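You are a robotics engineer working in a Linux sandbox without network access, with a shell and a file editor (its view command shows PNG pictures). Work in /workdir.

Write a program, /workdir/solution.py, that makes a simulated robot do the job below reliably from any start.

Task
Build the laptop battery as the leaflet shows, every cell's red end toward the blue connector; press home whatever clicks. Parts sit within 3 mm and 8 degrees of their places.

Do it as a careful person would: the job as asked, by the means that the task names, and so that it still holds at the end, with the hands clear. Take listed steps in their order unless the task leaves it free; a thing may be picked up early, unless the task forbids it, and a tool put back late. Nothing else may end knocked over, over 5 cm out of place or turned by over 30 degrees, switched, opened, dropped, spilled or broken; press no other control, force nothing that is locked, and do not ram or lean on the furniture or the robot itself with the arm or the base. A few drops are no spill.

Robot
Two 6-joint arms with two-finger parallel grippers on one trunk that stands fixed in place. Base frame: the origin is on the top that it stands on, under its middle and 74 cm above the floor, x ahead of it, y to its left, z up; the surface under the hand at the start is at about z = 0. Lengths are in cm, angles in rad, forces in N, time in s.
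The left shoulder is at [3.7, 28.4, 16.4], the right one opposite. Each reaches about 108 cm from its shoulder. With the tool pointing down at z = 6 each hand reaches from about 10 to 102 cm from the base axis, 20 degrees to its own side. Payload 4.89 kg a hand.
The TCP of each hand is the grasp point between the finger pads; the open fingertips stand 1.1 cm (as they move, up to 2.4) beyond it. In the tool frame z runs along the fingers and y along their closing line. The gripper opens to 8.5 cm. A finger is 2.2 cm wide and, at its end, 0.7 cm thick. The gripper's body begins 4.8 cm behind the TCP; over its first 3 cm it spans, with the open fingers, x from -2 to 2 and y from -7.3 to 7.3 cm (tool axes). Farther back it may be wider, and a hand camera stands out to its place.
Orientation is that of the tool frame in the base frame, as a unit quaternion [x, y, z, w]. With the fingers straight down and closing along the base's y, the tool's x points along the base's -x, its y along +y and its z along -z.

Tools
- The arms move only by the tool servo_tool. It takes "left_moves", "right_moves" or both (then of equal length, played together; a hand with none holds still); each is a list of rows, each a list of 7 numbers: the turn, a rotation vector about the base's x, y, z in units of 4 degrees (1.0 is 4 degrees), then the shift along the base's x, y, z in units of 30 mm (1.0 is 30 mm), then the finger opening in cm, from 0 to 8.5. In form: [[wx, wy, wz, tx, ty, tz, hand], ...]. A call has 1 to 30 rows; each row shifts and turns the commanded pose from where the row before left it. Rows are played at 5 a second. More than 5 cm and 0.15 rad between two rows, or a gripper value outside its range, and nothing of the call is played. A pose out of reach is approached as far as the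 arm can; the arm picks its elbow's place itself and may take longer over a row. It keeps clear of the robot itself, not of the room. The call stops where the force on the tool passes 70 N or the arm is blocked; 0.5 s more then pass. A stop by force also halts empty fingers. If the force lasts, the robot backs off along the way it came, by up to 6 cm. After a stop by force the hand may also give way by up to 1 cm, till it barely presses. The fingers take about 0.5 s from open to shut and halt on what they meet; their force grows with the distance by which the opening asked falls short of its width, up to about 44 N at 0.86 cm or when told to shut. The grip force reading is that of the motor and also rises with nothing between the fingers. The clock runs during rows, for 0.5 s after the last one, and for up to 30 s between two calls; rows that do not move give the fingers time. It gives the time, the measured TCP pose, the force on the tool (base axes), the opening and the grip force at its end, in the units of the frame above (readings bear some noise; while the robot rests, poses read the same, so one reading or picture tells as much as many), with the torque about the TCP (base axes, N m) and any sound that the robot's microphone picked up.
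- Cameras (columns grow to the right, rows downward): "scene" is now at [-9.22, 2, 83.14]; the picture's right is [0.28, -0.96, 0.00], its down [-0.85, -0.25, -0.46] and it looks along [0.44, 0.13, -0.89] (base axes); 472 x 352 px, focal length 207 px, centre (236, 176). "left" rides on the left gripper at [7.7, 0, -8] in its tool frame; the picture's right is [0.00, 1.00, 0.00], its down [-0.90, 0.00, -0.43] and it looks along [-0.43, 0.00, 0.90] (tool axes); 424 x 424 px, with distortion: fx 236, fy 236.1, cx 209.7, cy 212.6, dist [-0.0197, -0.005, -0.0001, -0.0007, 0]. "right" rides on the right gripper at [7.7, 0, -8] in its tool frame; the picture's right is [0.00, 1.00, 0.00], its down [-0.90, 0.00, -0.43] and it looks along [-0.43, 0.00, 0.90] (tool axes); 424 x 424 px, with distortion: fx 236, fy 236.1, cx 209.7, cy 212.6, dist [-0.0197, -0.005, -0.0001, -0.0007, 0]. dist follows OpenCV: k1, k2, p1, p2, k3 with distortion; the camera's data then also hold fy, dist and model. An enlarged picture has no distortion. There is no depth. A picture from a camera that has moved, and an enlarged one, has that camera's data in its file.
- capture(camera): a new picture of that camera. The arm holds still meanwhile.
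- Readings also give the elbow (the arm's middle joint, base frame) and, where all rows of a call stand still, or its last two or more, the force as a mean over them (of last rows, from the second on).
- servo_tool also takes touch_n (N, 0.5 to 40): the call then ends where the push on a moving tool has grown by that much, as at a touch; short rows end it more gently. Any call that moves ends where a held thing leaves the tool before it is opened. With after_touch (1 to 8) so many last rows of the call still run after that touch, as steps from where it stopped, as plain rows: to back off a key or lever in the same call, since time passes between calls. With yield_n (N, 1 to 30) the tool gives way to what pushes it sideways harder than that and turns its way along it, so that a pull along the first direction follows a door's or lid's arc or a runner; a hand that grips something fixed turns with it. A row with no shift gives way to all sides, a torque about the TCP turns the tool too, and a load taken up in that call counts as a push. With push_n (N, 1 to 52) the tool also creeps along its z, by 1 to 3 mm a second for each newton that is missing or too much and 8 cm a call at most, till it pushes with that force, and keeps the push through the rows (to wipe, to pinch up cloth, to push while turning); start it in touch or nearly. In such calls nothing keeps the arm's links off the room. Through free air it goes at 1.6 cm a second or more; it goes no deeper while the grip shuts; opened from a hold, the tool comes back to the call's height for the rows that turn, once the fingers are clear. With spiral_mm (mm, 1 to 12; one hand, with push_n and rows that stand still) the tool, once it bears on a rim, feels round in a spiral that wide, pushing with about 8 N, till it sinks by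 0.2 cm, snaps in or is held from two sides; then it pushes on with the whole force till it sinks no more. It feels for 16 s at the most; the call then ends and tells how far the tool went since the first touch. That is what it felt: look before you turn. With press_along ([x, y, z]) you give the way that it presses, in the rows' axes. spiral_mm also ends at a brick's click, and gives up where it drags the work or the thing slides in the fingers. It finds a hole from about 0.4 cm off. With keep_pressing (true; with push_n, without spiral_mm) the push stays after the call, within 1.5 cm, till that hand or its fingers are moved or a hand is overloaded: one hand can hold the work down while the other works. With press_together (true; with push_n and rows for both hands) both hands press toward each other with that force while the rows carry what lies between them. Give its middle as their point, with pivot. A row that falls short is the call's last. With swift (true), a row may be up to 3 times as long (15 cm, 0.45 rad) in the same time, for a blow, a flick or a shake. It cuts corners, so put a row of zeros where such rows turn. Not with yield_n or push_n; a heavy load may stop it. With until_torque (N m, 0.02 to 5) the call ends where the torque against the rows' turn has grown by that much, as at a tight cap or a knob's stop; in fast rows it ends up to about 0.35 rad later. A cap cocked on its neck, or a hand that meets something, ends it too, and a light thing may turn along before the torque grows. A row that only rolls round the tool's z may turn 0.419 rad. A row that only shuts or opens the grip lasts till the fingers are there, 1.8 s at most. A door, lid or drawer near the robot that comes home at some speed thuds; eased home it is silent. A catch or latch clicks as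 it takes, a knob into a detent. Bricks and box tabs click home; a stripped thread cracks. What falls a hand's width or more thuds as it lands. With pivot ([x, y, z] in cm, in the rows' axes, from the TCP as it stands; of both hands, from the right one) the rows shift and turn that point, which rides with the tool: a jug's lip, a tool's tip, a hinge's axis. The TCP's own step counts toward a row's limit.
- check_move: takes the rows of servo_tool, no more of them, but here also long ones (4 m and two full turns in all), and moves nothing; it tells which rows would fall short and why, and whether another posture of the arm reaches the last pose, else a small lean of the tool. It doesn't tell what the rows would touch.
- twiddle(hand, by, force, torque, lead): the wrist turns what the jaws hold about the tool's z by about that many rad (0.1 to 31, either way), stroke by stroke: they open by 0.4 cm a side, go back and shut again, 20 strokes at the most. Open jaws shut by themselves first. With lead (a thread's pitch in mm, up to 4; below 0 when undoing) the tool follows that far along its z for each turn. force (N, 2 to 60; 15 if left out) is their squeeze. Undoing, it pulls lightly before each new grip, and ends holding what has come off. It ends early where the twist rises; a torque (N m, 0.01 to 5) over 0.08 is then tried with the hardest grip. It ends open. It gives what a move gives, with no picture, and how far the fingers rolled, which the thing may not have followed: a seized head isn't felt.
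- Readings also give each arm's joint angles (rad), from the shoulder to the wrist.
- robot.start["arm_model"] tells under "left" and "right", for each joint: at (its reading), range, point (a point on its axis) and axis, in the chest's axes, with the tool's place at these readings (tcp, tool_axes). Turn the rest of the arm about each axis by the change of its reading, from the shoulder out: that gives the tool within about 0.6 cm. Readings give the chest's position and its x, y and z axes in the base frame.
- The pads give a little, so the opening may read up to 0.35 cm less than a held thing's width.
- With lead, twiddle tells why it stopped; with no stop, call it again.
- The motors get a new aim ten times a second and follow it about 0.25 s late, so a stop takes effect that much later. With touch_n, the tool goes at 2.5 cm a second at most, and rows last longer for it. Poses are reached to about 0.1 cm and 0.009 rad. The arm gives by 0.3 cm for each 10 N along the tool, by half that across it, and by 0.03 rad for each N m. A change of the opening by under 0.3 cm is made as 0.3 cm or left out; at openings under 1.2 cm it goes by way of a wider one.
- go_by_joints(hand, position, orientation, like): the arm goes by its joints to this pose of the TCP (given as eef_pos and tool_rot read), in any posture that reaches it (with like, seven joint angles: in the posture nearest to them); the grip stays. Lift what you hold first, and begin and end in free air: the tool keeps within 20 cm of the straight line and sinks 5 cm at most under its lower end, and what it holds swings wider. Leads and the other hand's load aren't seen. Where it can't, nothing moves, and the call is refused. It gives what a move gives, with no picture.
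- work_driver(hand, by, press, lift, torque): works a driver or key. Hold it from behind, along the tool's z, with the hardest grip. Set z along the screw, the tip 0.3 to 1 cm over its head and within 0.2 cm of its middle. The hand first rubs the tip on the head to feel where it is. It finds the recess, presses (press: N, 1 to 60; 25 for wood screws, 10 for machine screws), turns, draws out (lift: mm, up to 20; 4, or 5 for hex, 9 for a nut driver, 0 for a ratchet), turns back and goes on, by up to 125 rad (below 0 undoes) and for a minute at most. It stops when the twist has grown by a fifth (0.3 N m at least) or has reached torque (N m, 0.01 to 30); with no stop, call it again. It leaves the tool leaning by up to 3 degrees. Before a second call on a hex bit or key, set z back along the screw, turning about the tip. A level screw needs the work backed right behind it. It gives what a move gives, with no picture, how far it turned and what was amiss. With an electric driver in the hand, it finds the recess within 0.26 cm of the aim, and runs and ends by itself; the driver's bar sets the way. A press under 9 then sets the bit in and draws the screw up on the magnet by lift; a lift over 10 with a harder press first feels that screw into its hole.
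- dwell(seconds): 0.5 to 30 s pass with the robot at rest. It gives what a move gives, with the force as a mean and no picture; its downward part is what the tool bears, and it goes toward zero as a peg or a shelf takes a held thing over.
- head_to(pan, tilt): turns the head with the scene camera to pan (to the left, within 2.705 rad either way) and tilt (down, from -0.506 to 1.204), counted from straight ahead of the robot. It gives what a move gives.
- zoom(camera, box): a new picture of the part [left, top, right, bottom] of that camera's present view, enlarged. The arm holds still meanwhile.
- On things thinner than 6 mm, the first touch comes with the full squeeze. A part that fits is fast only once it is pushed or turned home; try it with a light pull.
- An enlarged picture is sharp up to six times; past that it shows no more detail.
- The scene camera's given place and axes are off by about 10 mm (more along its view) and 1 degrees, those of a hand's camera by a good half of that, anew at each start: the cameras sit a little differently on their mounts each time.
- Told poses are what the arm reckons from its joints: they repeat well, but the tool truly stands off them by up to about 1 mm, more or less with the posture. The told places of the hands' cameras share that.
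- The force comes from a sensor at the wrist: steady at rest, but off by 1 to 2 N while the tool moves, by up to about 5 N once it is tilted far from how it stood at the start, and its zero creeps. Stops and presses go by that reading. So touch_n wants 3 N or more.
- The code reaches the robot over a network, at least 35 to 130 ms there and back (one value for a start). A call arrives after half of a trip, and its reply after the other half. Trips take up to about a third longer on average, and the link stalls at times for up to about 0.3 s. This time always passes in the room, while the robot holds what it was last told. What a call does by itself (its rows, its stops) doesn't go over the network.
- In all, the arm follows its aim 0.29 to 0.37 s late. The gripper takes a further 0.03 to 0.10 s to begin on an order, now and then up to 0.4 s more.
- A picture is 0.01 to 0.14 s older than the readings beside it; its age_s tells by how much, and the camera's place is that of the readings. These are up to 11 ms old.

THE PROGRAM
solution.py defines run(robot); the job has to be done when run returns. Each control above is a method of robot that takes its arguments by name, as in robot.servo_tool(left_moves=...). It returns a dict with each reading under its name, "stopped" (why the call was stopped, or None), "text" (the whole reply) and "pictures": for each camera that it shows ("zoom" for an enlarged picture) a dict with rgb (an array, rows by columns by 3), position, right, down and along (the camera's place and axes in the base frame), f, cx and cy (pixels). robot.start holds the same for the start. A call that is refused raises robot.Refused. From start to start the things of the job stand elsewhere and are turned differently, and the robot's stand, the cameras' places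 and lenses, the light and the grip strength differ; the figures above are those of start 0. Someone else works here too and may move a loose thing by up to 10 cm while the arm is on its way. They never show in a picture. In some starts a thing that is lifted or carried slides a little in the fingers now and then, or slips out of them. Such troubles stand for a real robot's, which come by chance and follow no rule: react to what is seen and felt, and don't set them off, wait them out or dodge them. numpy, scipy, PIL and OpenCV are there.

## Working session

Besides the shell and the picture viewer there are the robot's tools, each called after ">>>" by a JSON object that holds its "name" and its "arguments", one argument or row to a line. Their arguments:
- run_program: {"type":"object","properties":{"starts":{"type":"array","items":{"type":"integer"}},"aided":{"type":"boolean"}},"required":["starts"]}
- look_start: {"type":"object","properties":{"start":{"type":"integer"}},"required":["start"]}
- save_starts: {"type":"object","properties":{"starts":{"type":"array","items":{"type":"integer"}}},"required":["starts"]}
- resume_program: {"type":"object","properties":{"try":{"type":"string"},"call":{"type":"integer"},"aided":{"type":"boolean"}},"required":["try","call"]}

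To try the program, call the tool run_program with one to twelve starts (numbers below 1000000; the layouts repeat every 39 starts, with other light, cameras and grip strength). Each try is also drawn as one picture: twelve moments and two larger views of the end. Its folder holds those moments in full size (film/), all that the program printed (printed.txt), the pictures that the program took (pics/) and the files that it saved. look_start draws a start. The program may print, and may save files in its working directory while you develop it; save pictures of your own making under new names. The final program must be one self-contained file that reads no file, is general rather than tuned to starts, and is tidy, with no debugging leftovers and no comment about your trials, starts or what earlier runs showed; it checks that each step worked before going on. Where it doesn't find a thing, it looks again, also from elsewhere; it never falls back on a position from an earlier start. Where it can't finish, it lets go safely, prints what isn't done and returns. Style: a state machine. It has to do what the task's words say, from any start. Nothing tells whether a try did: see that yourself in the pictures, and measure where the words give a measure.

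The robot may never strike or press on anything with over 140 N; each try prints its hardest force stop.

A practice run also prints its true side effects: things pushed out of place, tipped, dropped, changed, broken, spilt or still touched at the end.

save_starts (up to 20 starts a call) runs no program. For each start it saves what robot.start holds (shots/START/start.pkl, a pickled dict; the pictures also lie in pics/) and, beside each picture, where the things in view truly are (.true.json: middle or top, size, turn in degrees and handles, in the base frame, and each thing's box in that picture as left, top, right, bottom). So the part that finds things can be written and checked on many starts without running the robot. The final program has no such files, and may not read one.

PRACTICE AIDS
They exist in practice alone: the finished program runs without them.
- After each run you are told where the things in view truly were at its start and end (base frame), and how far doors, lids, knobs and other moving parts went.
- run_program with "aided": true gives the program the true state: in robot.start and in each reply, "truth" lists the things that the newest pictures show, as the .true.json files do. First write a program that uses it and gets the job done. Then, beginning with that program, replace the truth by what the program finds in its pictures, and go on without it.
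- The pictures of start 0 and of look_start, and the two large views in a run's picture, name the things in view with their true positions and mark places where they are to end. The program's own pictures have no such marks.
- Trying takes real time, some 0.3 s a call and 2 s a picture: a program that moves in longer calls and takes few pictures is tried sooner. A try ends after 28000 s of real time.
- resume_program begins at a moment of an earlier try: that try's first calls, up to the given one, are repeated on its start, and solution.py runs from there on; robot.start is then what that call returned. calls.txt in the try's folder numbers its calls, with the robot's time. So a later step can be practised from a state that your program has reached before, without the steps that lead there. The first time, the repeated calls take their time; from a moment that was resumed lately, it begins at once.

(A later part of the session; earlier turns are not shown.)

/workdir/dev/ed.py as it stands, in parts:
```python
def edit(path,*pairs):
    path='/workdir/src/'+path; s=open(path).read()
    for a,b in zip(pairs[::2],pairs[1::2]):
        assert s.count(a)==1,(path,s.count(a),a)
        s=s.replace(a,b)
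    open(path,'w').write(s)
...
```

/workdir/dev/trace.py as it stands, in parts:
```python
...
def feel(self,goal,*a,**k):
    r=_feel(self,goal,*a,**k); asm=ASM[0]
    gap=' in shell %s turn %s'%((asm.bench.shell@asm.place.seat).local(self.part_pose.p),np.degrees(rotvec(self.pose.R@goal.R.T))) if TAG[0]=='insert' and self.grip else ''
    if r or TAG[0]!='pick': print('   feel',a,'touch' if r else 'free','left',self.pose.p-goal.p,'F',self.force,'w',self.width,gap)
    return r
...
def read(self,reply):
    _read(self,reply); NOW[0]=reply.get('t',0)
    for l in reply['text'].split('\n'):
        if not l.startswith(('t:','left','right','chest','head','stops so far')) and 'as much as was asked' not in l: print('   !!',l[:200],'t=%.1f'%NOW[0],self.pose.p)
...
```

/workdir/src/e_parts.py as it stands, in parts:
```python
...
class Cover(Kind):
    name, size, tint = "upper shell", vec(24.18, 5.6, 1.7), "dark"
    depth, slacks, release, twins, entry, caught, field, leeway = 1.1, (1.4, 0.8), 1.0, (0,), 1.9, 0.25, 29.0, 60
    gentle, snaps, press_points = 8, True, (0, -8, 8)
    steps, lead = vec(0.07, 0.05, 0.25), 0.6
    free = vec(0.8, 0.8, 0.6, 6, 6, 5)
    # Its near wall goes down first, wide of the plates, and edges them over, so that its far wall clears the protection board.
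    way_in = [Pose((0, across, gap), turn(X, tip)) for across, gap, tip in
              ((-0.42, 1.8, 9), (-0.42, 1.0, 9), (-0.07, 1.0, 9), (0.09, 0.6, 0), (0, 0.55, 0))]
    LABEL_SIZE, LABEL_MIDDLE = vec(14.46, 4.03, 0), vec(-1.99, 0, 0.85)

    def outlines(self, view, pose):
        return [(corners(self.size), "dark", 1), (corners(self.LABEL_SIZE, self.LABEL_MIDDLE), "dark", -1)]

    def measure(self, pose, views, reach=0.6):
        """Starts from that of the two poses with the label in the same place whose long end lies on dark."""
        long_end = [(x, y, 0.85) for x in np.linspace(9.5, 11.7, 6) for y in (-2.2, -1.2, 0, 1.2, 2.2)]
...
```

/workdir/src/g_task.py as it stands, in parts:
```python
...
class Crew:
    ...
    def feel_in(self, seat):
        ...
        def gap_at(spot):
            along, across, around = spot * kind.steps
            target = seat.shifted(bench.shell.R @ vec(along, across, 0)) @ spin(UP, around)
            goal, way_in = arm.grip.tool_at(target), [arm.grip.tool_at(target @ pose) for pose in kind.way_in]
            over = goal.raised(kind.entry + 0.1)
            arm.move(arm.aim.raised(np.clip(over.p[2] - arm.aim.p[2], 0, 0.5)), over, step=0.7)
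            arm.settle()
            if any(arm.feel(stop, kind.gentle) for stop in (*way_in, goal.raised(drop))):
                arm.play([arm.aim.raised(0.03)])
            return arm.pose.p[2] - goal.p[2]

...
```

```bash
cd /workdir && cat /tmp/x_cov.py; cat /tmp/x_part.py; cat dev/cov.sh; sed -n 560,934p src/g_task.py
```

```text
REPEAT=[2]
_feel_in=Crew.feel_in
def feel_in(self,seat):
    r=_feel_in(self,seat)
    while r and self.part.kind is COVER and REPEAT[0] and not self.snapped:
        REPEAT[0]-=1; print('   AGAIN'); self.arm.feel(self.arm.aim.raised(1.5),15,step=0.2); r=_feel_in(self,seat)
    return r
Crew.feel_in=feel_in

REPEAT[0]=2
def after(asm,name,r):
    if name=='sound':
        b=asm.bench
        for i in (4,5,6,7,8,9,10,11,13,14,15): b.places[i].filled=True
        for p in b.places[:-1]: p.upright=[]
        if False:
            b.places[4].filled=False
            b.parts.append(Part(CELL,flat_pose((8.5,30.9,0.6),-94)))
            for p in b.known(CELL)[:-1]: p.failures=9
    return r
for r in "$@"; do echo "== $r"; awk '/upper shell \[/{f=1} f' $r/trace.txt | grep "feel (8\|feel (15\|TILT\|AGAIN\|FINAL [0-3] \|FINAL 12\|FINAL 16\|^[a-zT]" | sed -e 's/ left \[[^]]*\]//' -e 's/ upper shell call/ call/' | cut -c1-150; done
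        if lost is not None:
            arm = self.left if lost[1] - bench.board.p[1] > 13 else self.right
            self.make_way(arm, lost)
            for zenith, azimuth in ((8, 180), (30, 240), (30, 120)):
                if self.look(arm, lost, 30, zenith, azimuth):
                    yield arm.snap(lost, 28)
        for (x, height), u in product(((31, 30), (22, 24), (42, 36)), (0, 18, -18, 36, -36)):
            arm, below = self.left if u < 0 else self.right, vec(x, bench.board.p[1] - u, 0)
            self.make_way(arm, below)
            stops = arm.route(Pose(below + height * UP, turn(Y, 8) @ DOWN), self.solids(arm))
            if stops:
                arm.move(*stops, opening=OPEN)
                for ahead, aside in product((-10, 12), (-10, 10)):
                    yield arm.snap(below + (ahead, aside, 0), 28)

    # getting hold of a part

    def choose(self):
        """Takes the leaflet's next open place and a part for it."""
        bench = self.bench
        place = self.place = next((place for place in bench.places if not place.filled), None)
        if place is None:
            return "leave"
        if place.upright:
            return "inspect_plate" if place.upright[0].kind is PLATE else "inspect_circuit"
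        if place.tries == 0:
            place.snaps_before = self.left.snaps + self.right.snaps
        place.tries += 1
        if place.tries > self.TRIES:
            print("The %s could not be put in." % place)
            return "leave"
        parts = bench.known(place.kind)
        if bench.wanted(place.kind) > 0 and not (place.searched and parts):
            return "search"
        self.part = min(parts, key=lambda part: (part.failures, not bench.over_shell(part.pose.p, 3), part.pose.cm_from(bench.shell)))
        return "examine"

    def examine(self):
        """Measures the part from close by, and chooses the hand and the grip."""
        bench, part, kind = self.bench, self.part, self.part.kind
        on_left, seen = part.pose.p[1] - bench.board.p[1] > (-14 if kind is CELL else 14), False
        for self.arm in self.arms if on_left else self.arms[::-1]:
            if np.linalg.norm((part.pose.p - self.arm.base)[:2]) > SPAN:
                continue
            if not (kind is COVER and bench.over_shell(part.pose.p, 4)):
                self.sight_shell(self.arm)
            self.make_way(self.arm, part.pose.p)
            views = self.look_closely()
            if not views:
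                continue
            pose, support = kind.recognise(part, views, bench)
            if support < (0.36 if bench.over_shell(pose.p) else 0.45):
                return "miss"
            seen, self.lost = True, None
            bench.update(part, self.right_way_up(pose, views))
            bench.note_neighbours(part, views)
            if isinstance(kind, Slab) and kind is not self.place.kind:
                return "choose"
            place, seat = bench.place_of(part)
            if part.inverted:
                part.pose = (seat or part.pose) @ spin(X, 180)
            elif place and not part.pressed and kind is self.place.kind:
                place.snaps_before = self.place.snaps_before
                self.place, part.pose = place, seat
                return "press"
            fitting = kind is self.place.kind and bench.sighted
            self.grip = self.plan_grip(kind.grips(part.pose, self.place) if fitting else kind.moving_grips(part.pose), part, part.failures)
            if self.grip:
                return "clear_way" if part.failures % 6 == 4 else "pick"
        return "clear_way" if seen or part.proven else "miss"

    def miss(self):
        """Strikes off a part that doesn't show where it was expected; a false sighting does not count as a try."""
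        bench, part = self.bench, self.part
        print("The %s is not where it was expected." % part.kind.name)
        bench.strike_off(part)
        self.lost = part.pose.p if self.lost is None else self.lost
        self.place.tries -= bench.wanted(part.kind) <= 0
        return "choose"

    def clear_way(self):
        """No grip has room, or none works: takes another part first, or moves a neighbour away, or pushes this one into the open."""
        part = self.part
        part.failures += 1
        if part.kind is self.place.kind is PLATE and part.pose.cm_from(self.bench.seats(self.place)[0]) < 1.6:
            return "shove"
        if part.failures == 1 or part.kind is not self.place.kind:
            return "choose"
        neighbours = [other for other in self.bench.neighbours(part) if not (isinstance(other.kind, Slab) and other.proven)]
        if neighbours and part.failures % 2 == 0:
            self.part = min(neighbours, key=lambda other: (other.failures, other.pose.cm_from(part.pose)))
            return "examine"
        return "nudge" if part.proven else "choose"

    def nudge(self):
        """Pushes the part along with the shut fingertips, to where there is room to take it."""
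        bench, part = self.bench, self.part
        self.arm = arm = self.left if part.pose.p[1] - bench.board.p[1] > 14 else self.right
        self.make_way(arm, part.pose.p)
        for tips, way in islice(self.pushes(), 6):
            stops = arm.route(tips.raised(3), self.solids(arm), 0, then=[tips, tips.shifted(way)])
            if stops:
                arm.move(*stops, opening=0)
                bench.sighted = bench.sighted and not bench.over_shell(part.pose.p, 5)
                if arm.feel(tips.raised(-0.2), 4, fast_for=2.0) and arm.pose.p[2] > tips.p[2] + 0.2:
                    raise Trouble("the fingers met something beside the %s" % part.kind.name)
                arm.feel(arm.aim.shifted(way), 10, step=0.3)
                part.pose = part.pose.shifted(unit(way) * max(0, (arm.pose.p - tips.p) @ unit(way) - 0.5))
                part.proven = part.pressed = False
                arm.move(arm.aim.shifted(-0.4 * unit(way)), arm.aim.shifted(-0.4 * unit(way)).raised(HOVER), step=1.0)
                break
        return "choose"

    def shove(self):
        """Pushes a plate that rides with one end on the rim back along its slot, so that it drops in."""
        self.arm = arm = self.right
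        bench = self.bench
        self.make_way(arm, bench.shell.p)
        seat = bench.seats(self.place)[0]
        side = np.sign(seat.local(self.part.pose.p)[1])
        flush = seat((0.3, side * (PLATE.size[1] / 2 + PAD_HALF - 0.05), 1.15 if side > 0 else 0.3))
        tips = handy(arm, shut_tips(flush + 1.8 * side * seat.R[:, 1], seat.R[:, 1]))
        self.go(arm, tips.raised(2.5), 0)
        bench.sighted = self.part.pressed = False
        if not arm.feel(tips, 4, fast_for=1.6):
            arm.feel(tips.shifted(-1.8 * side * seat.R[:, 1]), 5)
            arm.move(arm.aim.shifted(0.5 * side * seat.R[:, 1]), step=0.3)
        arm.move(arm.aim.raised(2.5), step=0.7)
        return "choose"

    def pick(self):
        """Takes the part, from where it lies or from the other hand."""
        arm, part, grip = self.arm, self.part, self.grip
        giver = self.other(arm)
        part.failures += 1
        arm.move(*grip.stops, opening=grip.opening)
        self.aim_again(grip)
        self.take(grip)
        part.failures -= 1
        part.pressed, arm.grip = False, grip
        if giver.grip:
            opening, giver.grip = giver.grip.opening, None
            giver.set_fingers(opening)
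            giver.move(giver.aim.shifted(-2 * giver.aim.R[:, 2]), step=0.5)
            giver.move(giver.aim.shifted(-6 * giver.aim.R[:, 2]), step=1.5)
            self.to_post(giver)
        else:
            self.lift(grip)
        return {"fit": "insert", "pass": "hand_over"}.get(grip.purpose, "set_aside")

    def hand_over(self):
        """Holds a slab that lay flat out to the other hand, which is to take it by its top."""
        giver, taker, bench, part, kind = self.arm, self.other(self.arm), self.bench, self.part, self.part.kind
        toward = giver.side * bench.board.R[:, 0]
        approach = turn(np.cross(toward, UP), 52) @ -UP
        solids, options = self.solids(giver) + self.bases, []
        for (u, v), sign in product(Bench.CLEARINGS, (1, -1)):
            tool = Pose((0, 0, 0), axes(sign * bench.board.R[:, 1], approach))
            tool = tool.shifted(bench.board((u, v, 4.6)) - tool(giver.grip.held.p))
            takes = [grip.tool for grip in kind.fitting_grips(tool @ giver.grip.held, self.place) if grip.from_above]
            if giver.clearance(tool, giver.width, solids, giver.load) > 1 and any(taker.clearance(t, 6, solids) > 1.5 for t in takes):
                options.append((tool.cm_from(giver.aim) / 15 + abs(giver.roll(tool)) / 90 + abs(u - 14) / 10, tool))
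        options.sort(key=lambda option: option[0])
        stops = next(filter(None, (self.low_route(giver, tool) for _, tool in options[2 * part.failures:] or options)), None)
        part.failures += 1
        if stops is None:
            raise Trouble("no room to hand the %s over" % kind.name)
        giver.move(*stops, step=2.5)
        part.pose = giver.part_pose
        self.to_post(taker)
        self.arm, views = taker, []
        for swing in (-25, 25) if kind is PLATE else ():
            if self.look(taker, part.pose.p, 19, 60, bearing(toward) + swing, 30, views):
                views.append(taker.snap(part.pose.p, kind.field))
        pose, support = fit(kind, part.pose, views, vec(0.3, 0.2, 0.3, 6, 5, 2), giver.pose.R, 0.5)
        part.pose = pose if support > 0.3 else part.pose
        self.grip = self.plan_grip(kind.fitting_grips(part.pose, self.place), part)
        if self.grip is None:
            raise Trouble("the other hand cannot take the %s" % kind.name)
        part.failures -= 1
        return "pick"

    def set_aside(self):
        """Puts the part down on a clear stretch of the board, rolled over if the grip is for that."""
        arm, bench, part, grip = self.arm, self.bench, self.part, self.arm.grip
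        wanted = part.kind is self.place.kind
        spots = self.clear_spots(grip)
        spots = spots[min(3 * part.failures, len(spots) // 2):][:30]
        part.failures += 1
        for tool in chain(filter(self.workable, spots) if wanted and grip.purpose == "move" else (), spots):
            stops = self.low_route(arm, tool.raised(3), then=[tool])
            if stops and self.is_free(tool, stops):
                self.put_down(arm, 3.4)
                part.failures, part.inverted = 0, part.inverted and grip.purpose != "roll"
                if part.kind is COVER:
                    bench.places[-1].upright = [place for place in bench.places if isinstance(place.kind, Slab)]
                return "examine" if wanted and grip.purpose == "roll" else "choose"
        self.put_down(arm, arm.part_pose.p[2] - bench.ground(arm.part_pose.p))
        raise Trouble("no room to put the %s aside" % part.kind.name)

    # putting it in

    def insert(self):
        """Carries the part to its place and lowers it in by feel."""
        arm, bench, part, kind = self.arm, self.bench, self.part, self.part.kind
        for _ in range(2):
            self.sight_shell(arm)
            seat = (self.seat_for(arm.grip) or [None])[0]
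            stops = seat and self.low_route(arm, arm.grip.tool_at(seat).raised(kind.entry + 1.2), kind.size[0] < 10)
            if not stops:
                raise Trouble("no way to the place of the %s" % kind.name)
            arm.move(*stops, step=2.5)
            self.check_hold()
            bench.sighted = False
            if not arm.feel(arm.grip.tool_at(seat).raised(kind.entry + 0.1), 5, step=0.25) and self.feel_in(seat):
                if kind.slide:
                    arm.feel(arm.aim.shifted(kind.slide * bench.shell.R[:, 1]), 4, step=0.06)
                part.pose = seat
                self.let_go(arm, arm.grip.width + kind.release)
                return "press"
            arm.move(arm.aim.raised(2), step=1.0)
            if kind is COVER:
                break
        part.failures += 1
        raise Trouble("the %s does not go in" % kind.name)

    def press(self):
        """Feels with shut fingers how high the part stands, and presses it home where it is made to snap or sits tight."""
        arm, part, kind = self.arm, self.part, self.part.kind
        self.heights = []
        for x in kind.press_points:
            tips = self.tips_on(x)
            self.go(arm, tips.raised(2.5), 0)
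            self.bench.sighted = False
            height = self.height_under(arm, tips)
            force = 52 if kind.snaps and not self.snapped else 20 if height > 0.12 else 0
            if force and -0.4 < height < kind.caught + 0.25:
                arm.push(force, tips.p[2] - 0.4)
                arm.move(tips.raised(height + 0.7), step=0.5)
                height = self.height_under(arm, tips)
            self.heights.append(height)
            arm.move(tips.raised(2.5), step=1.0)
        part.pressed = True
        return "check"

    def check(self):
        """Judges whether the part is home: by its snap, by how high it stands, and by sight where it has play."""
        arm, bench, place, part, kind = self.arm, self.bench, self.place, self.part, self.part.kind
        home = all(abs(height) < 0.28 for height in self.heights)
        if kind.snaps:
            home = self.snapped
            part.inverted = kind is CLAMP and not home and abs(self.heights[0]) < 0.12
        elif home and kind.play is not None:
            twin = bench.shell.inverse() @ part.pose
            self.sight_shell(arm)
            seat = bench.shell @ twin
            if not self.look(arm, seat.p, 19, 3, bearing(-bench.board.R[:, 1]), 60):
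                raise Trouble("no view of the %s" % kind.name)
            part.pose, support = fit(kind, seat, [arm.snap(seat.p, kind.field)], vec(0.3, 0.2, 0.01, 0.5, 0.5, 3), seat.R, 0.5)
            off = np.abs(seat.local(part.pose.p)[:2])
            home = np.all(off < kind.play) and part.pose.degrees_from(seat) < 6 and support > (0.4 if kind is CIRCUIT else 0.6)
        if home:
            place.filled = True
            bench.parts.remove(part)
        else:
            print("The %s is not home." % kind.name)
            part.proven = False
        return "choose"

    # keeping the thin parts upright

    def inspect_circuit(self):
        """Looks down on the protection board to see whether it leans in its channel."""
        self.arm = arm = self.right
        bench, circuit = self.bench, self.place.upright[0]
        self.sight_shell(arm)
        self.make_way(arm, bench.shell.p)
        seat = bench.seats(circuit)[0]
        if circuit.corrections < 8 and self.look(arm, seat.p, 19, 3, bearing(-bench.board.R[:, 1]), 60):
            self.overhang = CIRCUIT.overhang(arm.snap(seat.p, CIRCUIT.field), seat)
            if abs(self.overhang) > 0.125:
                circuit.corrections += 1
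                return "prop_up"
        self.place.upright.pop(0)
        return "choose"

    def prop_up(self):
        """Sets the shut fingertips on the leaning board's top edge, between two clamps, and draws it upright."""
        arm, bench = self.arm, self.bench
        seat = bench.seats(self.place.upright[0])[0]
        tips = handy(arm, shut_tips(seat((-1.0, self.overhang, CIRCUIT.size[2] / 2)), seat.R[:, 0]))
        back = -1.3 * self.overhang * seat.R[:, 1]
        self.go(arm, tips.raised(2.5), 0)
        bench.sighted = False
        self.height_under(arm, tips)
        pressing = arm.aim.raised(-0.1)
        arm.play([pressing] + arm.sweep(pressing, pressing.shifted(back), step=0.08) + [pressing.shifted(back)] * 2)
        arm.move(arm.aim.raised(0.5), step=0.15)
        arm.move(arm.aim.raised(2), step=1.0)
        return "choose"

    def inspect_plate(self):
        """Looks along a contact plate in the shell to see whether it has come to lean, or has left its slot."""
        self.arm = arm = self.right
        bench, plate = self.bench, self.place.upright[0]
        self.sight_shell(arm)
        self.make_way(arm, bench.shell.p)
        seat = bench.seats(plate)[0]
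        if plate.corrections < 8 and self.look(arm, seat((0, -1.3, 0.5)), 17, 45, bearing(-bench.shell.R[:, 1]), 0):
            pose, support = STANDING_PLATE.measure(seat, [arm.snap(seat((0, -1.0, 0.6)), 5.5)])
            self.lean = np.degrees(np.arcsin(pose.R[:, 2] @ seat.R[:, 0]))
            if support < 0.5 or abs(self.lean) > 4.5:
                plate.corrections += 1
                if support >= 0.5 and plate.corrections % 3:
                    return "straighten"
                plate.filled = False
                bench.parts.append(Part(PLATE, seat))
                return "choose"
        self.place.upright.pop(0)
        return "choose"

    def straighten(self):
        """Sets the open fingers astride the leaning plate's near top corner, which stands clear, and pushes it upright."""
        arm, bench = self.arm, self.bench
        seat = bench.seats(self.place.upright[0])[0]
        tips = handy(arm, shut_tips(seat((0, -1.9 - PAD_HALF, 0.58)), seat.R[:, 1]))
        self.go(arm, tips.raised(2.5), 1.5)
        bench.sighted = False
        arm.feel(tips, 4, fast_for=1.6)
        if arm.pose.p[2] < tips.p[2] + 0.15:
            arm.feel(tips.shifted(seat.R @ vec(-np.sign(self.lean) * arm.width / 2, 0.1, 0)), 4, step=0.08)
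            arm.move(tips, step=0.15)
        arm.move(tips.raised(2.5), step=0.7)
        return "choose"

    # trouble and the end

    def recover(self):
        """Backs the hands off and sees what they still hold, so that the job can be taken up again from what is seen."""
        held = any(arm.grip for arm in self.arms)
        for arm in sorted(self.arms, key=lambda arm: arm.grip is not None):
            if not arm.is_at(arm.aim, 0.2, 1):
                arm.play(arm.sweep(arm.aim, arm.pose, step=1.0))
            if arm.grip:
                arm.set_fingers(0)
                if not arm.has(arm.grip):
                    self.note_fall(arm.part_pose)
                    arm.grip = None
            if arm.station is None and arm.pose.p[2] < TRAVEL_HEIGHT + 3:
                if arm.grip is None:
                    arm.set_fingers(max(arm.opening, arm.width + 0.6))
                outward = square_to(arm.aim.p - arm.base, UP) * max(0, 2.5 - arm.elbow_room(arm.aim))
                arm.feel(backed_off(arm.aim, 2.5).shifted(outward), 20, step=0.4)
        if self.bench is None:
            return "survey"
        self.bench.sighted = False
        holder = next((arm for arm in self.arms if arm.grip), None)
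        if holder:
            self.to_post(self.other(holder))
            self.arm = holder
            return "set_aside"
        return "examine" if held else "choose" if self.place else "calibrate"

    def leave(self):
        """Puts down what is still held and takes both hands clear of the work."""
        if self.bench is not None:
            for arm in sorted(self.arms, key=lambda arm: (arm.grip is None, arm.station == "overhead")):
                if arm.grip:
                    self.put_down(arm, arm.part_pose.p[2] - self.bench.ground(arm.part_pose.p))
                self.to_post(arm)
        return "end"


def run(robot):
    Assembly(robot).run()
```

```bash
cd /workdir && sed -n 66,104p src/e_parts.py && cat dev/ed.py && sed -n 1,200p dev/trace.py | grep -n "TILT" -B12 -A8
```

```text
    return pose if pose.R[2, 2] >= 0 else pose @ spin(X, 180)


def toward_robot(direction):
    return bearing(-direction if direction[0] > 0 else direction)


class Kind:
    """What all parts of one kind have in common."""

    name, size, tint = "", None, ""
    closing = Y                 # the own axis along which the fingers close to put it in
    depth = 0.6                 # how far the fingertips then reach below its top
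    leans, shifts = (0,), (0,)  # how the hand may lean about the closing line for that, and stand off its middle
    skews = (0,)                # how far off square the fingers may close on it, only to move it
    slacks = (1.1, 0.6)         # how much wider than the part the fingers open to reach for it
    release = 0.5               # and to let go of it in the shell
    twins = (0, 180)            # turns about its z after which it looks the same
    entry = 1.3                 # height over its seat at which it can first meet something
    way_in = ()                 # the poses, in its seat's frame, that it passes through from there
    caught = 0.28               # if it stops higher than this over its seat, it has missed its place
    gentle = 4                  # the force with which it is felt in
    steps = vec(0.09, 0.09, 2)  # the steps along, across and round in which its place is felt for
    lead = 0.12                 # where it gets lower by this much, it is taken to be nearer its place
    slide = 0                   # how far it is then slid toward the far side, out of the way of the upper shell's wall
    snaps = False               # whether it has to be pressed home
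    play = None                 # how far along and across it may be seen off its seat, if that has to be looked at
    press_points = (0,)         # where along its x the fingertips press or feel its top
    field, leeway = 8.0, 180    # the span of a close picture, and how far a side view may swing
    free = vec(0.6, 0.6, 0.5, 6, 6, 10)

    def __init__(self):
        self.points = skin(np.outer(self.size, (-0.5, 0.5)), 0.8)

    # shape

    def solid(self, pose):
        return Solid(pose, self.size)

def edit(path,*pairs):
    path='/workdir/src/'+path; s=open(path).read()
    for a,b in zip(pairs[::2],pairs[1::2]):
        assert s.count(a)==1,(path,s.count(a),a)
        s=s.replace(a,b)
    open(path,'w').write(s)
def between(path,a,b,new):
    path='/workdir/src/'+path; s=open(path).read()
    assert s.count(a)==1,(path,s.count(a),a)
    i=s.index(a); j=s.index(b,i); open(path,'w').write(s[:i]+new+s[j:])
183-_play=Arm.play
184-def play(self,poses,**k):
185-    r=_play(self,poses,**k)
186-    if TAG[0]=='press' and self.force[2]>25: print('      pushing F',self.force,'pose',self.pose.p,'aim',self.aim.p)
187-    return r
188-Arm.play=play
189-_quiet(Kind,'astray',lambda s,r,a:r and print('   ASTRAY',s.name,a[0].local(r.p),_truth(s,r.p)))
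190-_oh=Circuit.overhang
191-def overhang(self,view,seat):
192-    r=_oh(self,view,seat); print('   overhang v%d %.2f'%(view.index,r),_truth(self,seat.p)); return r
193-Circuit.overhang=overhang
194-
195:TILT={}; FROZEN=[0]
196-_read2=Arm.read
197-def read2(self,reply):
198-    _read2(self,reply); asm=ASM[0]
199-    if not asm or not asm.bench: return
200-    sh=asm.bench.shell
```

```bash
cd /workdir && python3 - <<'E'
exec(open('dev/ed.py').read())
edit('e_parts.py',
'''    # Its near wall goes down first, wide of the plates, and edges them over, so that its far wall clears the protection board.
''','''    # Its far wall is hooked down behind the protection board first, so that its near wall can come down wide of the plates.
''',
'''((-0.42, 1.8, 9), (-0.42, 1.0, 9), (-0.07, 1.0, 9), (0.09, 0.6, 0), (0, 0.55, 0))''',
'''((0.37, 1.7, -7), (0.37, 1.0, -7), (0.07, 1.0, -7), (-0.05, 0.65, 0), (0, 0.5, 0))''',
'''    gentle = 4                  # the force with which it is felt in
''','''    gentle, pace = 4, 0.12      # the force with which it is felt in, and the length of a row
''',
'''    gentle, snaps, press_points = 8, True, (0, -8, 8)
''','''    gentle, pace, snaps, press_points = 8, 0.06, True, (0, -8, 8)
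''')
edit('g_task.py','arm.feel(stop, kind.gentle) for stop','arm.feel(stop, kind.gentle, kind.pace) for stop')
E
./build.sh /tmp/x_cov.py; sed -n 195,230p dev/trace.py; grep -n "def feel" -A8 dev/trace.py
```

```text
unused globals []
attrs never used []
lines 2671 longest 145
TILT={}; FROZEN=[0]
_read2=Arm.read
def read2(self,reply):
    _read2(self,reply); asm=ASM[0]
    if not asm or not asm.bench: return
    sh=asm.bench.shell
    for t in reply.get('truth',[]):
        if t['name'] in('contact plate','protection board'):
            d=sh.local(t['centre']); k=int(np.argmin(np.abs(np.array(SLOTS)-d[0]))) if 'plate' in t['name'] else 'B'
            if abs(d[1])<3 and abs(d[0])<12 and abs(d[2]-1.1)<0.25:
                if abs(t['tilt']-TILT.get(k,0))>=2:
                    print('   TILT',k,TILT.get(k,0),'->',t['tilt'],'off %.2f'%(d[0]-SLOTS[k] if k!='B' else d[1]-2.365),'y',t['yaw'],TAG[0],asm.place and asm.place.kind.name,'call',CALLS[0],'tool',sh.local(self.pose.p),'F',self.force,'SNAP'*('heard: snap' in reply['text']))
                    TILT[k]=t['tilt']
Arm.read=read2
_snap3=Arm.snap
def snap3(self,*a,**k):
    v=_snap3(self,*a,**k); asm=ASM[0]
    if TRUTH[0] and not FROZEN[0] and asm.bench and asm.bench.places[3].filled and sum('plate' in t['name'] for t in TRUTH[0])==4:
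        T=self.robot.capture(camera=self.name).get('truth',[]); FROZEN[0]=sum('plate' in t['name'] for t in T)==4; print('   capture',FROZEN[0])
    return v
Arm.snap=snap3
35:def feel(self,goal,*a,**k):
36-    r=_feel(self,goal,*a,**k); asm=ASM[0]
37-    gap=' in shell %s turn %s'%((asm.bench.shell@asm.place.seat).local(self.part_pose.p),np.degrees(rotvec(self.pose.R@goal.R.T))) if TAG[0]=='insert' and self.grip else ''
38-    if r or TAG[0]!='pick': print('   feel',a,'touch' if r else 'free','left',self.pose.p-goal.p,'F',self.force,'w',self.width,gap)
39-    return r
40-Arm.feel=feel
41-_mv=Arm.move
42-def mv(self,*stops,**k):
43-    try: return _mv(self,*stops,**k)
```

>>> {"name": "run_program", "arguments": {
  "starts": [77,108,293,72,40,43,47,52,55,60,63,66],
  "aided": true
}}

```text
start 77: the program ran to its end; ended at 1327 s after 1049 calls; force stops 0; side effects: none; picture: runs/074_start77/film.png
truly, at the start (base frame, cm): green battery cell middle [25.3, 39.2, 1.9], turned -1.0 degrees; green battery cell middle [20.0, 24.3, 1.9], turned 103.0 degrees; green battery cell middle [37.3, 34.5, 1.9], turned 77.0 degrees; green battery cell middle [28.2, 23.7, 1.9], turned -90.0 degrees; green battery cell middle [19.9, 32.4, 1.9], turned 53.0 degrees; green battery cell middle [33.6, 23.7, 1.9], turned -90.0 degrees; protection board middle [21.8, 5.5, 2.0], turned -90.0 degrees; upper battery shell middle [39.5, 5.5, 1.8], turned -90.0 degrees; battery leaflet middle [56.4, 7.0, 13.3], turned -90.0 degrees; lower battery shell middle [29.8, 5.5, 2.2], turned -90.0 degrees; grey job board middle [30.3, 5.5, 1.0], turned -90.0 degrees
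truly, at the end (base frame, cm): contact plate middle [29.7, -3.8, 2.1], turned -90.0 degrees; green battery cell middle [28.5, -0.3, 2.1], turned -90.0 degrees; connector block middle [30.5, -5.3, 2.5], turned -90.0 degrees; upper battery shell middle [29.9, 5.5, 2.8], turned -90.0 degrees
real 1568 s | 15 seen, off: [] | 5 notes: The cell clamp is not where it was expected. | The cell clamp is not where it was expected. | The cell clamp is not where it was expected. | The battery is built.

start 108: the program ran to its end; ended at 2151 s after 1467 calls; force stops 0; side effects: pack upper is still touched; picture: runs/074_start108/film.png
truly, at the start (base frame, cm): green battery cell middle [22.8, 28.4, 1.9], turned 90.0 degrees; green battery cell middle [42.5, 37.8, 1.9], turned 109.0 degrees; green battery cell middle [28.2, 23.7, 1.9], turned -90.0 degrees; green battery cell middle [33.7, 30.6, 2.1], turned -28.0 degrees; green battery cell middle [33.6, 23.7, 1.9], turned -90.0 degrees; protection board middle [21.8, 5.5, 2.0], turned -90.0 degrees; cell clamp middle [31.5, -12.5, 2.0], turned -82.0 degrees; cell clamp middle [31.5, -17.7, 2.0], turned -100.0 degrees; cell clamp middle [31.5, -22.9, 2.0], turned -86.0 degrees; connector block middle [43.5, -10.2, 1.6], turned 9.0 degrees; thermal fuse middle [46.4, -24.0, 0.4], turned 38.0 degrees; upper battery shell middle [39.5, 5.5, 1.8], turned -90.0 degrees; battery leaflet middle [57.5, 4.0, 13.3], turned -89.0 degrees; lower battery shell middle [29.8, 5.5, 2.2], turned -90.0 degrees; grey job board middle [30.3, 5.5, 1.0], turned -90.0 degrees
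truly, at the end (base frame, cm): green battery cell middle [28.5, -0.4, 2.1], turned -90.0 degrees; green battery cell middle [28.4, 13.2, 2.1], turned -90.0 degrees; green battery cell middle [30.7, 6.5, 2.1], turned -90.0 degrees; connector block middle [30.4, -5.3, 2.5], turned -90.0 degrees; upper battery shell middle [29.8, 5.5, 5.4], turned -90.0 degrees; lower battery shell middle [29.8, 5.5, 2.2], turned -90.0 degrees; grey job board middle [30.3, 5.5, 1.0], turned -90.0 degrees; battery leaflet middle [57.5, 4.0, 13.3], turned -89.0 degrees
real 3140 s | 16 seen, off: ['0:plate[-0.  -0.1  0. ] y1 t7', '3:plate[-0.   0.   0.3] y0 t9', '12:board[-0.  -0.1  0.1] y0 t7'] | 8 notes:   File "solution.py", line 2827, in run |   File "solution.py", line 2189, in run |   File "solution.py", line 2796, in g | KeyboardInterrupt

start 293: the program ran to its end; ended at 1303 s after 967 calls; force stops 0; side effects: none; picture: runs/074_start293/film.png
truly, at the start (base frame, cm): green battery cell middle [19.4, 29.3, 1.9], turned 169.0 degrees; green battery cell middle [17.2, -2.8, 1.9], turned -68.0 degrees; green battery cell middle [23.2, 36.6, 2.0], turned -119.0 degrees; green battery cell middle [40.0, 25.6, 1.9], turned -113.0 degrees; green battery cell middle [27.0, 20.2, 1.9], turned 177.0 degrees; green battery cell middle [33.6, 23.7, 1.9], turned -90.0 degrees; protection board middle [21.8, 5.5, 2.0], turned -90.0 degrees; cell clamp middle [31.5, -12.5, 2.0], turned -82.0 degrees; cell clamp middle [31.5, -17.7, 2.0], turned -100.0 degrees; cell clamp middle [31.5, -22.9, 2.0], turned -86.0 degrees; connector block middle [36.5, -11.7, 1.6], turned 146.0 degrees; thermal fuse middle [42.6, -32.8, 0.4], turned -28.0 degrees; upper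 battery shell middle [39.5, 5.5, 1.8], turned -90.0 degrees; battery leaflet middle [56.8, 7.0, 13.3], turned -87.0 degrees; lower battery shell middle [29.8, 5.5, 2.2], turned -90.0 degrees; grey job board middle [30.3, 5.5, 1.0], turned -90.0 degrees
truly, at the end (base frame, cm): contact plate middle [29.7, -3.9, 2.1], turned -90.0 degrees; green battery cell middle [28.6, 13.3, 2.1], turned -90.0 degrees; connector block middle [30.5, -5.3, 2.5], turned -90.0 degrees; upper battery shell middle [29.9, 5.6, 2.8], turned -90.0 degrees
real 1562 s | 16 seen, off: [] | 2 notes: pick: the part slipped out of the fingers | The battery is built.

start 72: the program ran to its end; ended at 1482 s after 1143 calls; force stops 0; side effects: none; picture: runs/074_start72/film.png
truly, at the start (base frame, cm): green battery cell middle [21.3, 37.8, 1.9], turned -141.0 degrees; green battery cell middle [17.7, 24.7, 1.9], turned -118.0 degrees; green battery cell middle [33.8, 38.9, 1.9], turned 146.0 degrees; green battery cell middle [28.2, 23.7, 1.9], turned -90.0 degrees; green battery cell middle [39.7, 30.1, 1.9], turned -164.0 degrees; green battery cell middle [33.6, 23.7, 1.9], turned -90.0 degrees; protection board middle [21.8, 5.5, 2.0], turned -90.0 degrees; cell clamp middle [31.5, -12.5, 2.0], turned -82.0 degrees; cell clamp middle [31.5, -17.7, 2.0], turned -100.0 degrees; cell clamp middle [31.5, -22.9, 2.0], turned -86.0 degrees; connector block middle [42.1, -9.8, 1.6], turned 99.0 degrees; thermal fuse middle [39.3, -18.4, 1.4], turned -37.0 degrees; upper battery shell middle [39.3, 10.6, 1.8], turned 89.0 degrees; battery leaflet middle [55.9, 7.0, 13.3], turned -91.0 degrees; lower battery shell middle [29.8, 5.5, 2.2], turned -90.0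 degrees; grey job board middle [30.3, 5.5, 1.0], turned -90.0 degrees
truly, at the end (base frame, cm): contact plate middle [29.6, -3.9, 2.1], turned -90.0 degrees; green battery cell middle [28.4, -0.3, 2.1], turned -90.0 degrees; green battery cell middle [28.4, 13.4, 2.1], turned -90.0 degrees; green battery cell middle [30.6, 6.5, 2.1], turned -90.0 degrees; cell clamp middle [29.5, 4.5, 3.2], turned 90.0 degrees; connector block middle [30.4, -5.3, 2.5], turned -90.0 degrees; upper battery shell middle [29.8, 5.6, 2.8], turned -90.0 degrees
real 1830 s | 16 seen, off: [] | 2 notes: The cell clamp is not home. | The battery is built.

start 40: the program ran to its end; ended at 1282 s after 1008 calls; force stops 0; side effects: none; picture: runs/074_start40/film.png
truly, at the start (base frame, cm): green battery cell middle [17.5, 32.4, 1.9], turned -153.0 degrees; green battery cell middle [21.5, 22.8, 1.9], turned 30.0 degrees; green battery cell middle [29.0, 38.3, 1.9], turned -173.0 degrees; green battery cell middle [28.2, 23.7, 1.9], turned -90.0 degrees; green battery cell middle [38.2, 31.1, 1.9], turned 115.0 degrees; green battery cell middle [33.6, 23.7, 1.9], turned -90.0 degrees; protection board middle [21.8, 5.5, 2.0], turned -90.0 degrees; cell clamp middle [31.5, -12.5, 2.0], turned -82.0 degrees; cell clamp middle [31.5, -17.7, 2.0], turned -100.0 degrees; cell clamp middle [31.5, -22.9, 2.0], turned -86.0 degrees; connector block middle [41.1, -14.4, 1.6], turned 118.0 degrees; thermal fuse middle [40.3, -25.5, 1.4], turned -69.0 degrees; upper battery shell middle [39.5, 5.5, 1.8], turned -90.0 degrees; battery leaflet middle [56.8, -2.1, 13.3], turned -91.0 degrees; lower battery shell middle [29.8, 5.5, 2.2], turned -90.0 degrees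; grey job board middle [30.3, 5.5, 1.0], turned -90.0 degrees
truly, at the end (base frame, cm): contact plate middle [29.5, -3.8, 2.1], turned -90.0 degrees; green battery cell middle [28.5, -0.4, 2.1], turned -90.0 degrees; green battery cell middle [28.4, 13.4, 2.1], turned -90.0 degrees; green battery cell middle [30.7, 6.5, 2.1], turned -90.0 degrees; connector block middle [30.4, -5.3, 2.5], turned 90.0 degrees; upper battery shell middle [29.8, 5.6, 2.8], turned -90.0 degrees
real 1588 s | 16 seen, off: ['0:plate[-0.   0.1  0. ] y0 t13'] | 3 notes: The thermal fuse is not where it was expected. | The cell clamp is not where it was expected. | The battery is built.

start 43: the program ran to its end; ended at 1507 s after 1182 calls; force stops 0; side effects: none; picture: runs/074_start43/film.png
truly, at the start (base frame, cm): green battery cell middle [47.5, 42.0, 1.9], turned -177.0 degrees; green battery cell middle [22.3, -1.9, 1.9], turned -78.0 degrees; green battery cell middle [21.0, 31.7, 1.7], turned -15.0 degrees; green battery cell middle [46.2, 31.8, 1.9], turned 160.0 degrees; green battery cell middle [32.1, 51.4, 0.9], turned 28.0 degrees; green battery cell middle [42.2, 27.0, 1.9], turned -14.0 degrees; protection board middle [26.8, 10.5, 2.0], turned -90.0 degrees; cell clamp middle [36.5, -7.5, 2.0], turned -82.0 degrees; cell clamp middle [36.5, -12.7, 2.0], turned -100.0 degrees; cell clamp middle [36.5, -17.9, 2.0], turned -86.0 degrees; connector block middle [50.5, -4.6, 1.1], turned -10.0 degrees; thermal fuse middle [55.5, -13.9, 0.4], turned -20.0 degrees; upper battery shell middle [44.5, 10.5, 1.8], turned -90.0 degrees; battery leaflet middle [61.3, 10.5, 13.3], turned -90.0 degrees; lower battery shell middle [34.8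, 10.5, 2.2], turned -90.0 degrees; grey job board middle [35.3, 10.5, 1.0], turned -90.0 degrees
truly, at the end (base frame, cm): contact plate middle [34.6, 1.2, 2.1], turned -91.0 degrees; green battery cell middle [33.5, 11.5, 2.1], turned -91.0 degrees; green battery cell middle [35.7, 4.7, 2.1], turned -90.0 degrees; green battery cell middle [35.7, 11.5, 2.1], turned -90.0 degrees; connector block middle [35.4, -0.3, 2.5], turned -90.0 degrees; upper battery shell middle [34.8, 10.6, 2.8], turned -90.0 degrees
real 1876 s | 15 seen, off: ['12:board[ 0.1 -0.1  0.1] y0 t7'] | 4 notes: The cell clamp is not where it was expected. | The cell clamp is not where it was expected. | insert: the part slipped out of the fingers | The battery is built.

start 47: the program ran to its end; ended at 1235 s after 975 calls; force stops 0; side effects: none; picture: runs/074_start47/film.png
truly, at the start (base frame, cm): green battery cell middle [41.5, 37.9, 1.9], turned -73.0 degrees; green battery cell middle [47.5, 37.8, 1.9], turned -55.0 degrees; green battery cell middle [44.0, 30.2, 1.9], turned 128.0 degrees; cell clamp middle [36.5, -7.5, 2.0], turned -82.0 degrees; cell clamp middle [36.5, -12.7, 2.0], turned -100.0 degrees; cell clamp middle [36.5, -17.9, 2.0], turned -86.0 degrees; connector block middle [47.4, -10.1, 1.6], turned 37.0 degrees; thermal fuse middle [48.0, -21.8, 1.4], turned -49.0 degrees; upper battery shell middle [44.5, 10.5, 1.8], turned -90.0 degrees; battery leaflet middle [62.1, 8.5, 13.3], turned -89.0 degrees; lower battery shell middle [34.8, 10.5, 2.2], turned -90.0 degrees; grey job board middle [35.3, 10.5, 1.0], turned -90.0 degrees
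truly, at the end (base frame, cm): contact plate middle [34.6, 1.3, 2.1], turned -90.0 degrees; green battery cell middle [35.8, 4.7, 2.1], turned -90.0 degrees; green battery cell middle [33.5, 18.4, 2.1], turned -90.0 degrees; green battery cell middle [35.7, 11.5, 2.1], turned -90.0 degrees; connector block middle [35.5, -0.3, 2.5], turned 90.0 degrees; upper battery shell middle [34.9, 10.6, 2.8], turned -90.0 degrees
real 1549 s | 15 seen, off: [] | 1 notes: The battery is built.

start 52: the program ran to its end; ended at 1380 s after 1008 calls; force stops 0; side effects: none; picture: runs/074_start52/film.png
truly, at the start (base frame, cm): green battery cell middle [40.4, 40.0, 1.9], turned 168.0 degrees; green battery cell middle [31.6, 32.1, 1.9], turned 78.0 degrees; green battery cell middle [28.4, 41.0, 2.1], turned 144.0 degrees; green battery cell middle [37.1, 30.7, 1.9], turned 126.0 degrees; connector block middle [41.3, -4.9, 1.6], turned 98.0 degrees; thermal fuse middle [41.1, -20.0, 1.4], turned -3.0 degrees; upper battery shell middle [39.5, 10.5, 1.8], turned -90.0 degrees; battery leaflet middle [57.4, 8.7, 13.3], turned -89.0 degrees; lower battery shell middle [29.8, 10.5, 2.2], turned -90.0 degrees; grey job board middle [30.3, 10.5, 1.0], turned -90.0 degrees
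truly, at the end (base frame, cm): contact plate middle [29.7, 1.2, 2.1], turned -91.0 degrees; green battery cell middle [28.5, 11.5, 2.1], turned -90.0 degrees; green battery cell middle [30.7, 11.4, 2.1], turned -90.0 degrees; green battery cell middle [28.6, 18.5, 2.1], turned -90.0 degrees; green battery cell middle [30.7, 18.3, 2.1], turned -90.0 degrees; connector block middle [30.5, -0.3, 2.5], turned -90.0 degrees; upper battery shell middle [29.9, 10.6, 2.8], turned -90.0 degrees
real 1663 s | 16 seen, off: [] | 2 notes: The cell clamp is not where it was expected. | The battery is built.

start 55: the program ran to its end; ended at 1407 s after 1024 calls; force stops 0; side effects: none; picture: runs/074_start55/film.png
truly, at the start (base frame, cm): green battery cell middle [51.9, 28.5, 0.9], turned -91.0 degrees; green battery cell middle [41.0, 39.6, 1.9], turned -91.0 degrees; green battery cell middle [42.9, 31.7, 1.9], turned -13.0 degrees; cell clamp middle [36.5, -7.5, 2.0], turned -82.0 degrees; cell clamp middle [36.5, -12.7, 2.0], turned -100.0 degrees; cell clamp middle [36.5, -17.9, 2.0], turned -86.0 degrees; connector block middle [45.7, -6.4, 1.6], turned 107.0 degrees; thermal fuse middle [45.8, -20.8, 1.4], turned -131.0 degrees; upper battery shell middle [44.5, 10.5, 1.8], turned -90.0 degrees; battery leaflet middle [62.4, 9.9, 13.3], turned -91.0 degrees; lower battery shell middle [34.8, 10.5, 2.2], turned -90.0 degrees; grey job board middle [35.3, 10.5, 1.0], turned -90.0 degrees
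truly, at the end (base frame, cm): contact plate middle [34.6, 1.2, 2.1], turned -90.0 degrees; green battery cell middle [35.7, 4.7, 2.1], turned -90.0 degrees; green battery cell middle [33.5, 11.4, 2.1], turned -90.0 degrees; green battery cell middle [35.7, 18.3, 2.1], turned -90.0 degrees; connector block middle [35.4, -0.3, 2.5], turned 90.0 degrees; upper battery shell middle [34.8, 10.6, 2.8], turned -90.0 degrees
real 1684 s | 15 seen, off: [] | 3 notes: pick: the part slipped out of the fingers | The cell clamp is not where it was expected. | The battery is built.

start 60: the program ran to its end; ended at 1666 s after 1215 calls; force stops 0; side effects: none; picture: runs/074_start60/film.png
truly, at the start (base frame, cm): green battery cell middle [20.6, 38.4, 1.9], turned 143.0 degrees; green battery cell middle [16.1, -2.4, 1.7], turned 24.0 degrees; green battery cell middle [17.4, 25.2, 1.9], turned 138.0 degrees; green battery cell middle [28.2, 23.7, 1.9], turned -90.0 degrees; green battery cell middle [41.0, 35.2, 1.9], turned -42.0 degrees; green battery cell middle [33.6, 23.7, 1.9], turned -90.0 degrees; protection board middle [21.8, 5.5, 2.0], turned -90.0 degrees; cell clamp middle [31.5, -12.5, 2.0], turned -82.0 degrees; cell clamp middle [31.5, -17.7, 2.0], turned -100.0 degrees; cell clamp middle [31.5, -22.9, 2.0], turned -86.0 degrees; connector block middle [43.4, -10.1, 1.6], turned 20.0 degrees; thermal fuse middle [45.6, -15.8, 0.4], turned -9.0 degrees; upper battery shell middle [39.5, 5.5, 1.8], turned -90.0 degrees; battery leaflet middle [56.3, 5.5, 13.3], turned -90.0 degrees; lower battery shell middle [29.8, 5.5, 2.2], turned -90.0 degrees; grey job board middle [30.3, 5.5, 1.0], turned -90.0 degrees
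truly, at the end (base frame, cm): contact plate middle [29.5, -3.9, 2.1], turned -90.0 degrees; green battery cell middle [28.4, 6.4, 2.1], turned -90.0 degrees; connector block middle [30.3, -5.3, 2.5], turned 90.0 degrees; upper battery shell middle [29.7, 5.6, 2.8], turned -90.0 degrees
real 1966 s | 15 seen, off: ['12:board[-0.   0.   0.1] y0 t8'] | 10 notes: pick: the part slipped out of the fingers | The cell clamp is not where it was expected. | The cell clamp is not where it was expected. | The battery is built.

start 63: the program ran to its end; ended at 1520 s after 1159 calls; force stops 0; side effects: none; picture: runs/074_start63/film.png
truly, at the start (base frame, cm): green battery cell middle [43.8, 39.9, 1.8], turned -83.0 degrees; green battery cell middle [42.3, 20.4, 1.9], turned 11.0 degrees; cell clamp middle [36.5, -12.5, 2.0], turned -82.0 degrees; cell clamp middle [36.5, -17.7, 2.0], turned -100.0 degrees; cell clamp middle [36.5, -22.9, 2.0], turned -86.0 degrees; connector block middle [47.5, -13.1, 1.6], turned 30.0 degrees; thermal fuse middle [57.4, -28.1, 0.4], turned 78.0 degrees; upper battery shell middle [44.5, 5.5, 1.8], turned -90.0 degrees; battery leaflet middle [61.4, -2.2, 13.3], turned -87.0 degrees; lower battery shell middle [34.8, 5.5, 2.2], turned -90.0 degrees; grey job board middle [35.3, 5.5, 1.0], turned -90.0 degrees; orange cloth middle [33.8, -53.1, 1.7], its own corners [[31.4, -49.2, 0.1], [26.1, -56.9, 0.3], [36.8, -61.6, 0.1], [44.6, -44.0, 0.1]], 29% lying open
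truly, at the end (base frame, cm): contact plate middle [34.6, 16.8, 2.1], turned -90.0 degrees; contact plate middle [34.6, 9.9, 2.1], turned -89.0 degrees; contact plate middle [34.6, 3.1, 2.1], turned -90.0 degrees; contact plate middle [34.6, -3.8, 2.1], turned -90.0 degrees; green battery cell middle [35.8, 13.4, 2.1], turned -90.0 degrees; green battery cell middle [35.7, 6.6, 2.1], turned -90.0 degrees; protection board middle [37.2, 6.5, 2.1], turned -90.0 degrees; cell clamp middle [34.6, -2.4, 3.2], turned -90.0 degrees; cell clamp middle [34.6, 11.4, 3.2], turned -90.0 degrees; cell clamp middle [34.6, 4.5, 3.2], turned -90.0 degrees; connector block middle [35.5, -5.3, 2.5], turned 90.0 degrees; upper battery shell middle [34.9, 5.6, 2.8], turned -90.0 degrees
real 1872 s | 17 seen, off: [] | 7 notes: The cell clamp is not where it was expected. | The cell clamp is not home. | insert: the part slipped out of the fingers | The battery is built.

start 66: the program ran to its end; ended at 1425 s after 1062 calls; force stops 0; side effects: none; picture: runs/074_start66/film.png
truly, at the start (base frame, cm): green battery cell middle [37.9, 34.0, 1.9], turned -156.0 degrees; green battery cell middle [47.6, 28.6, 1.9], turned -127.0 degrees; green battery cell middle [36.0, 43.3, 2.0], turned -66.0 degrees; green battery cell middle [34.2, 28.7, 1.9], turned -179.0 degrees; cell clamp middle [36.5, -7.5, 2.0], turned -82.0 degrees; cell clamp middle [36.5, -12.7, 2.0], turned -100.0 degrees; cell clamp middle [36.5, -17.9, 2.0], turned -86.0 degrees; connector block middle [47.2, -7.7, 1.6], turned -103.0 degrees; thermal fuse middle [56.0, -15.3, 0.4], turned 158.0 degrees; upper battery shell middle [44.5, 10.5, 1.8], turned -90.0 degrees; battery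 leaflet middle [62.1, 12.4, 13.3], turned -88.0 degrees; orange cloth middle [33.8, -48.1, 1.7], its own corners [[31.4, -44.2, 0.1], [26.1, -51.9, 0.3], [36.8, -56.6, 0.1], [44.6, -39.0, 0.1]], 29% lying open; lower battery shell middle [34.8, 10.5, 2.2], turned -90.0 degrees; grey job board middle [35.3, 10.5, 1.0], turned -90.0 degrees
truly, at the end (base frame, cm): contact plate middle [34.7, 1.1, 2.1], turned -90.0 degrees; green battery cell middle [35.8, 4.5, 2.1], turned -90.0 degrees; green battery cell middle [35.7, 11.5, 2.1], turned -90.0 degrees; green battery cell middle [33.5, 11.4, 2.1], turned -90.0 degrees; green battery cell middle [35.8, 18.4, 2.1], turned -90.0 degrees; connector block middle [35.5, -0.3, 2.5], turned -90.0 degrees; upper battery shell middle [34.9, 10.6, 2.8], turned -90.0 degrees
real 1771 s | 15 seen, off: ['0:plate[-0.1 -0.   0. ] y0 t14'] | 2 notes: pick: the cell seems to have moved | The battery is built.
```

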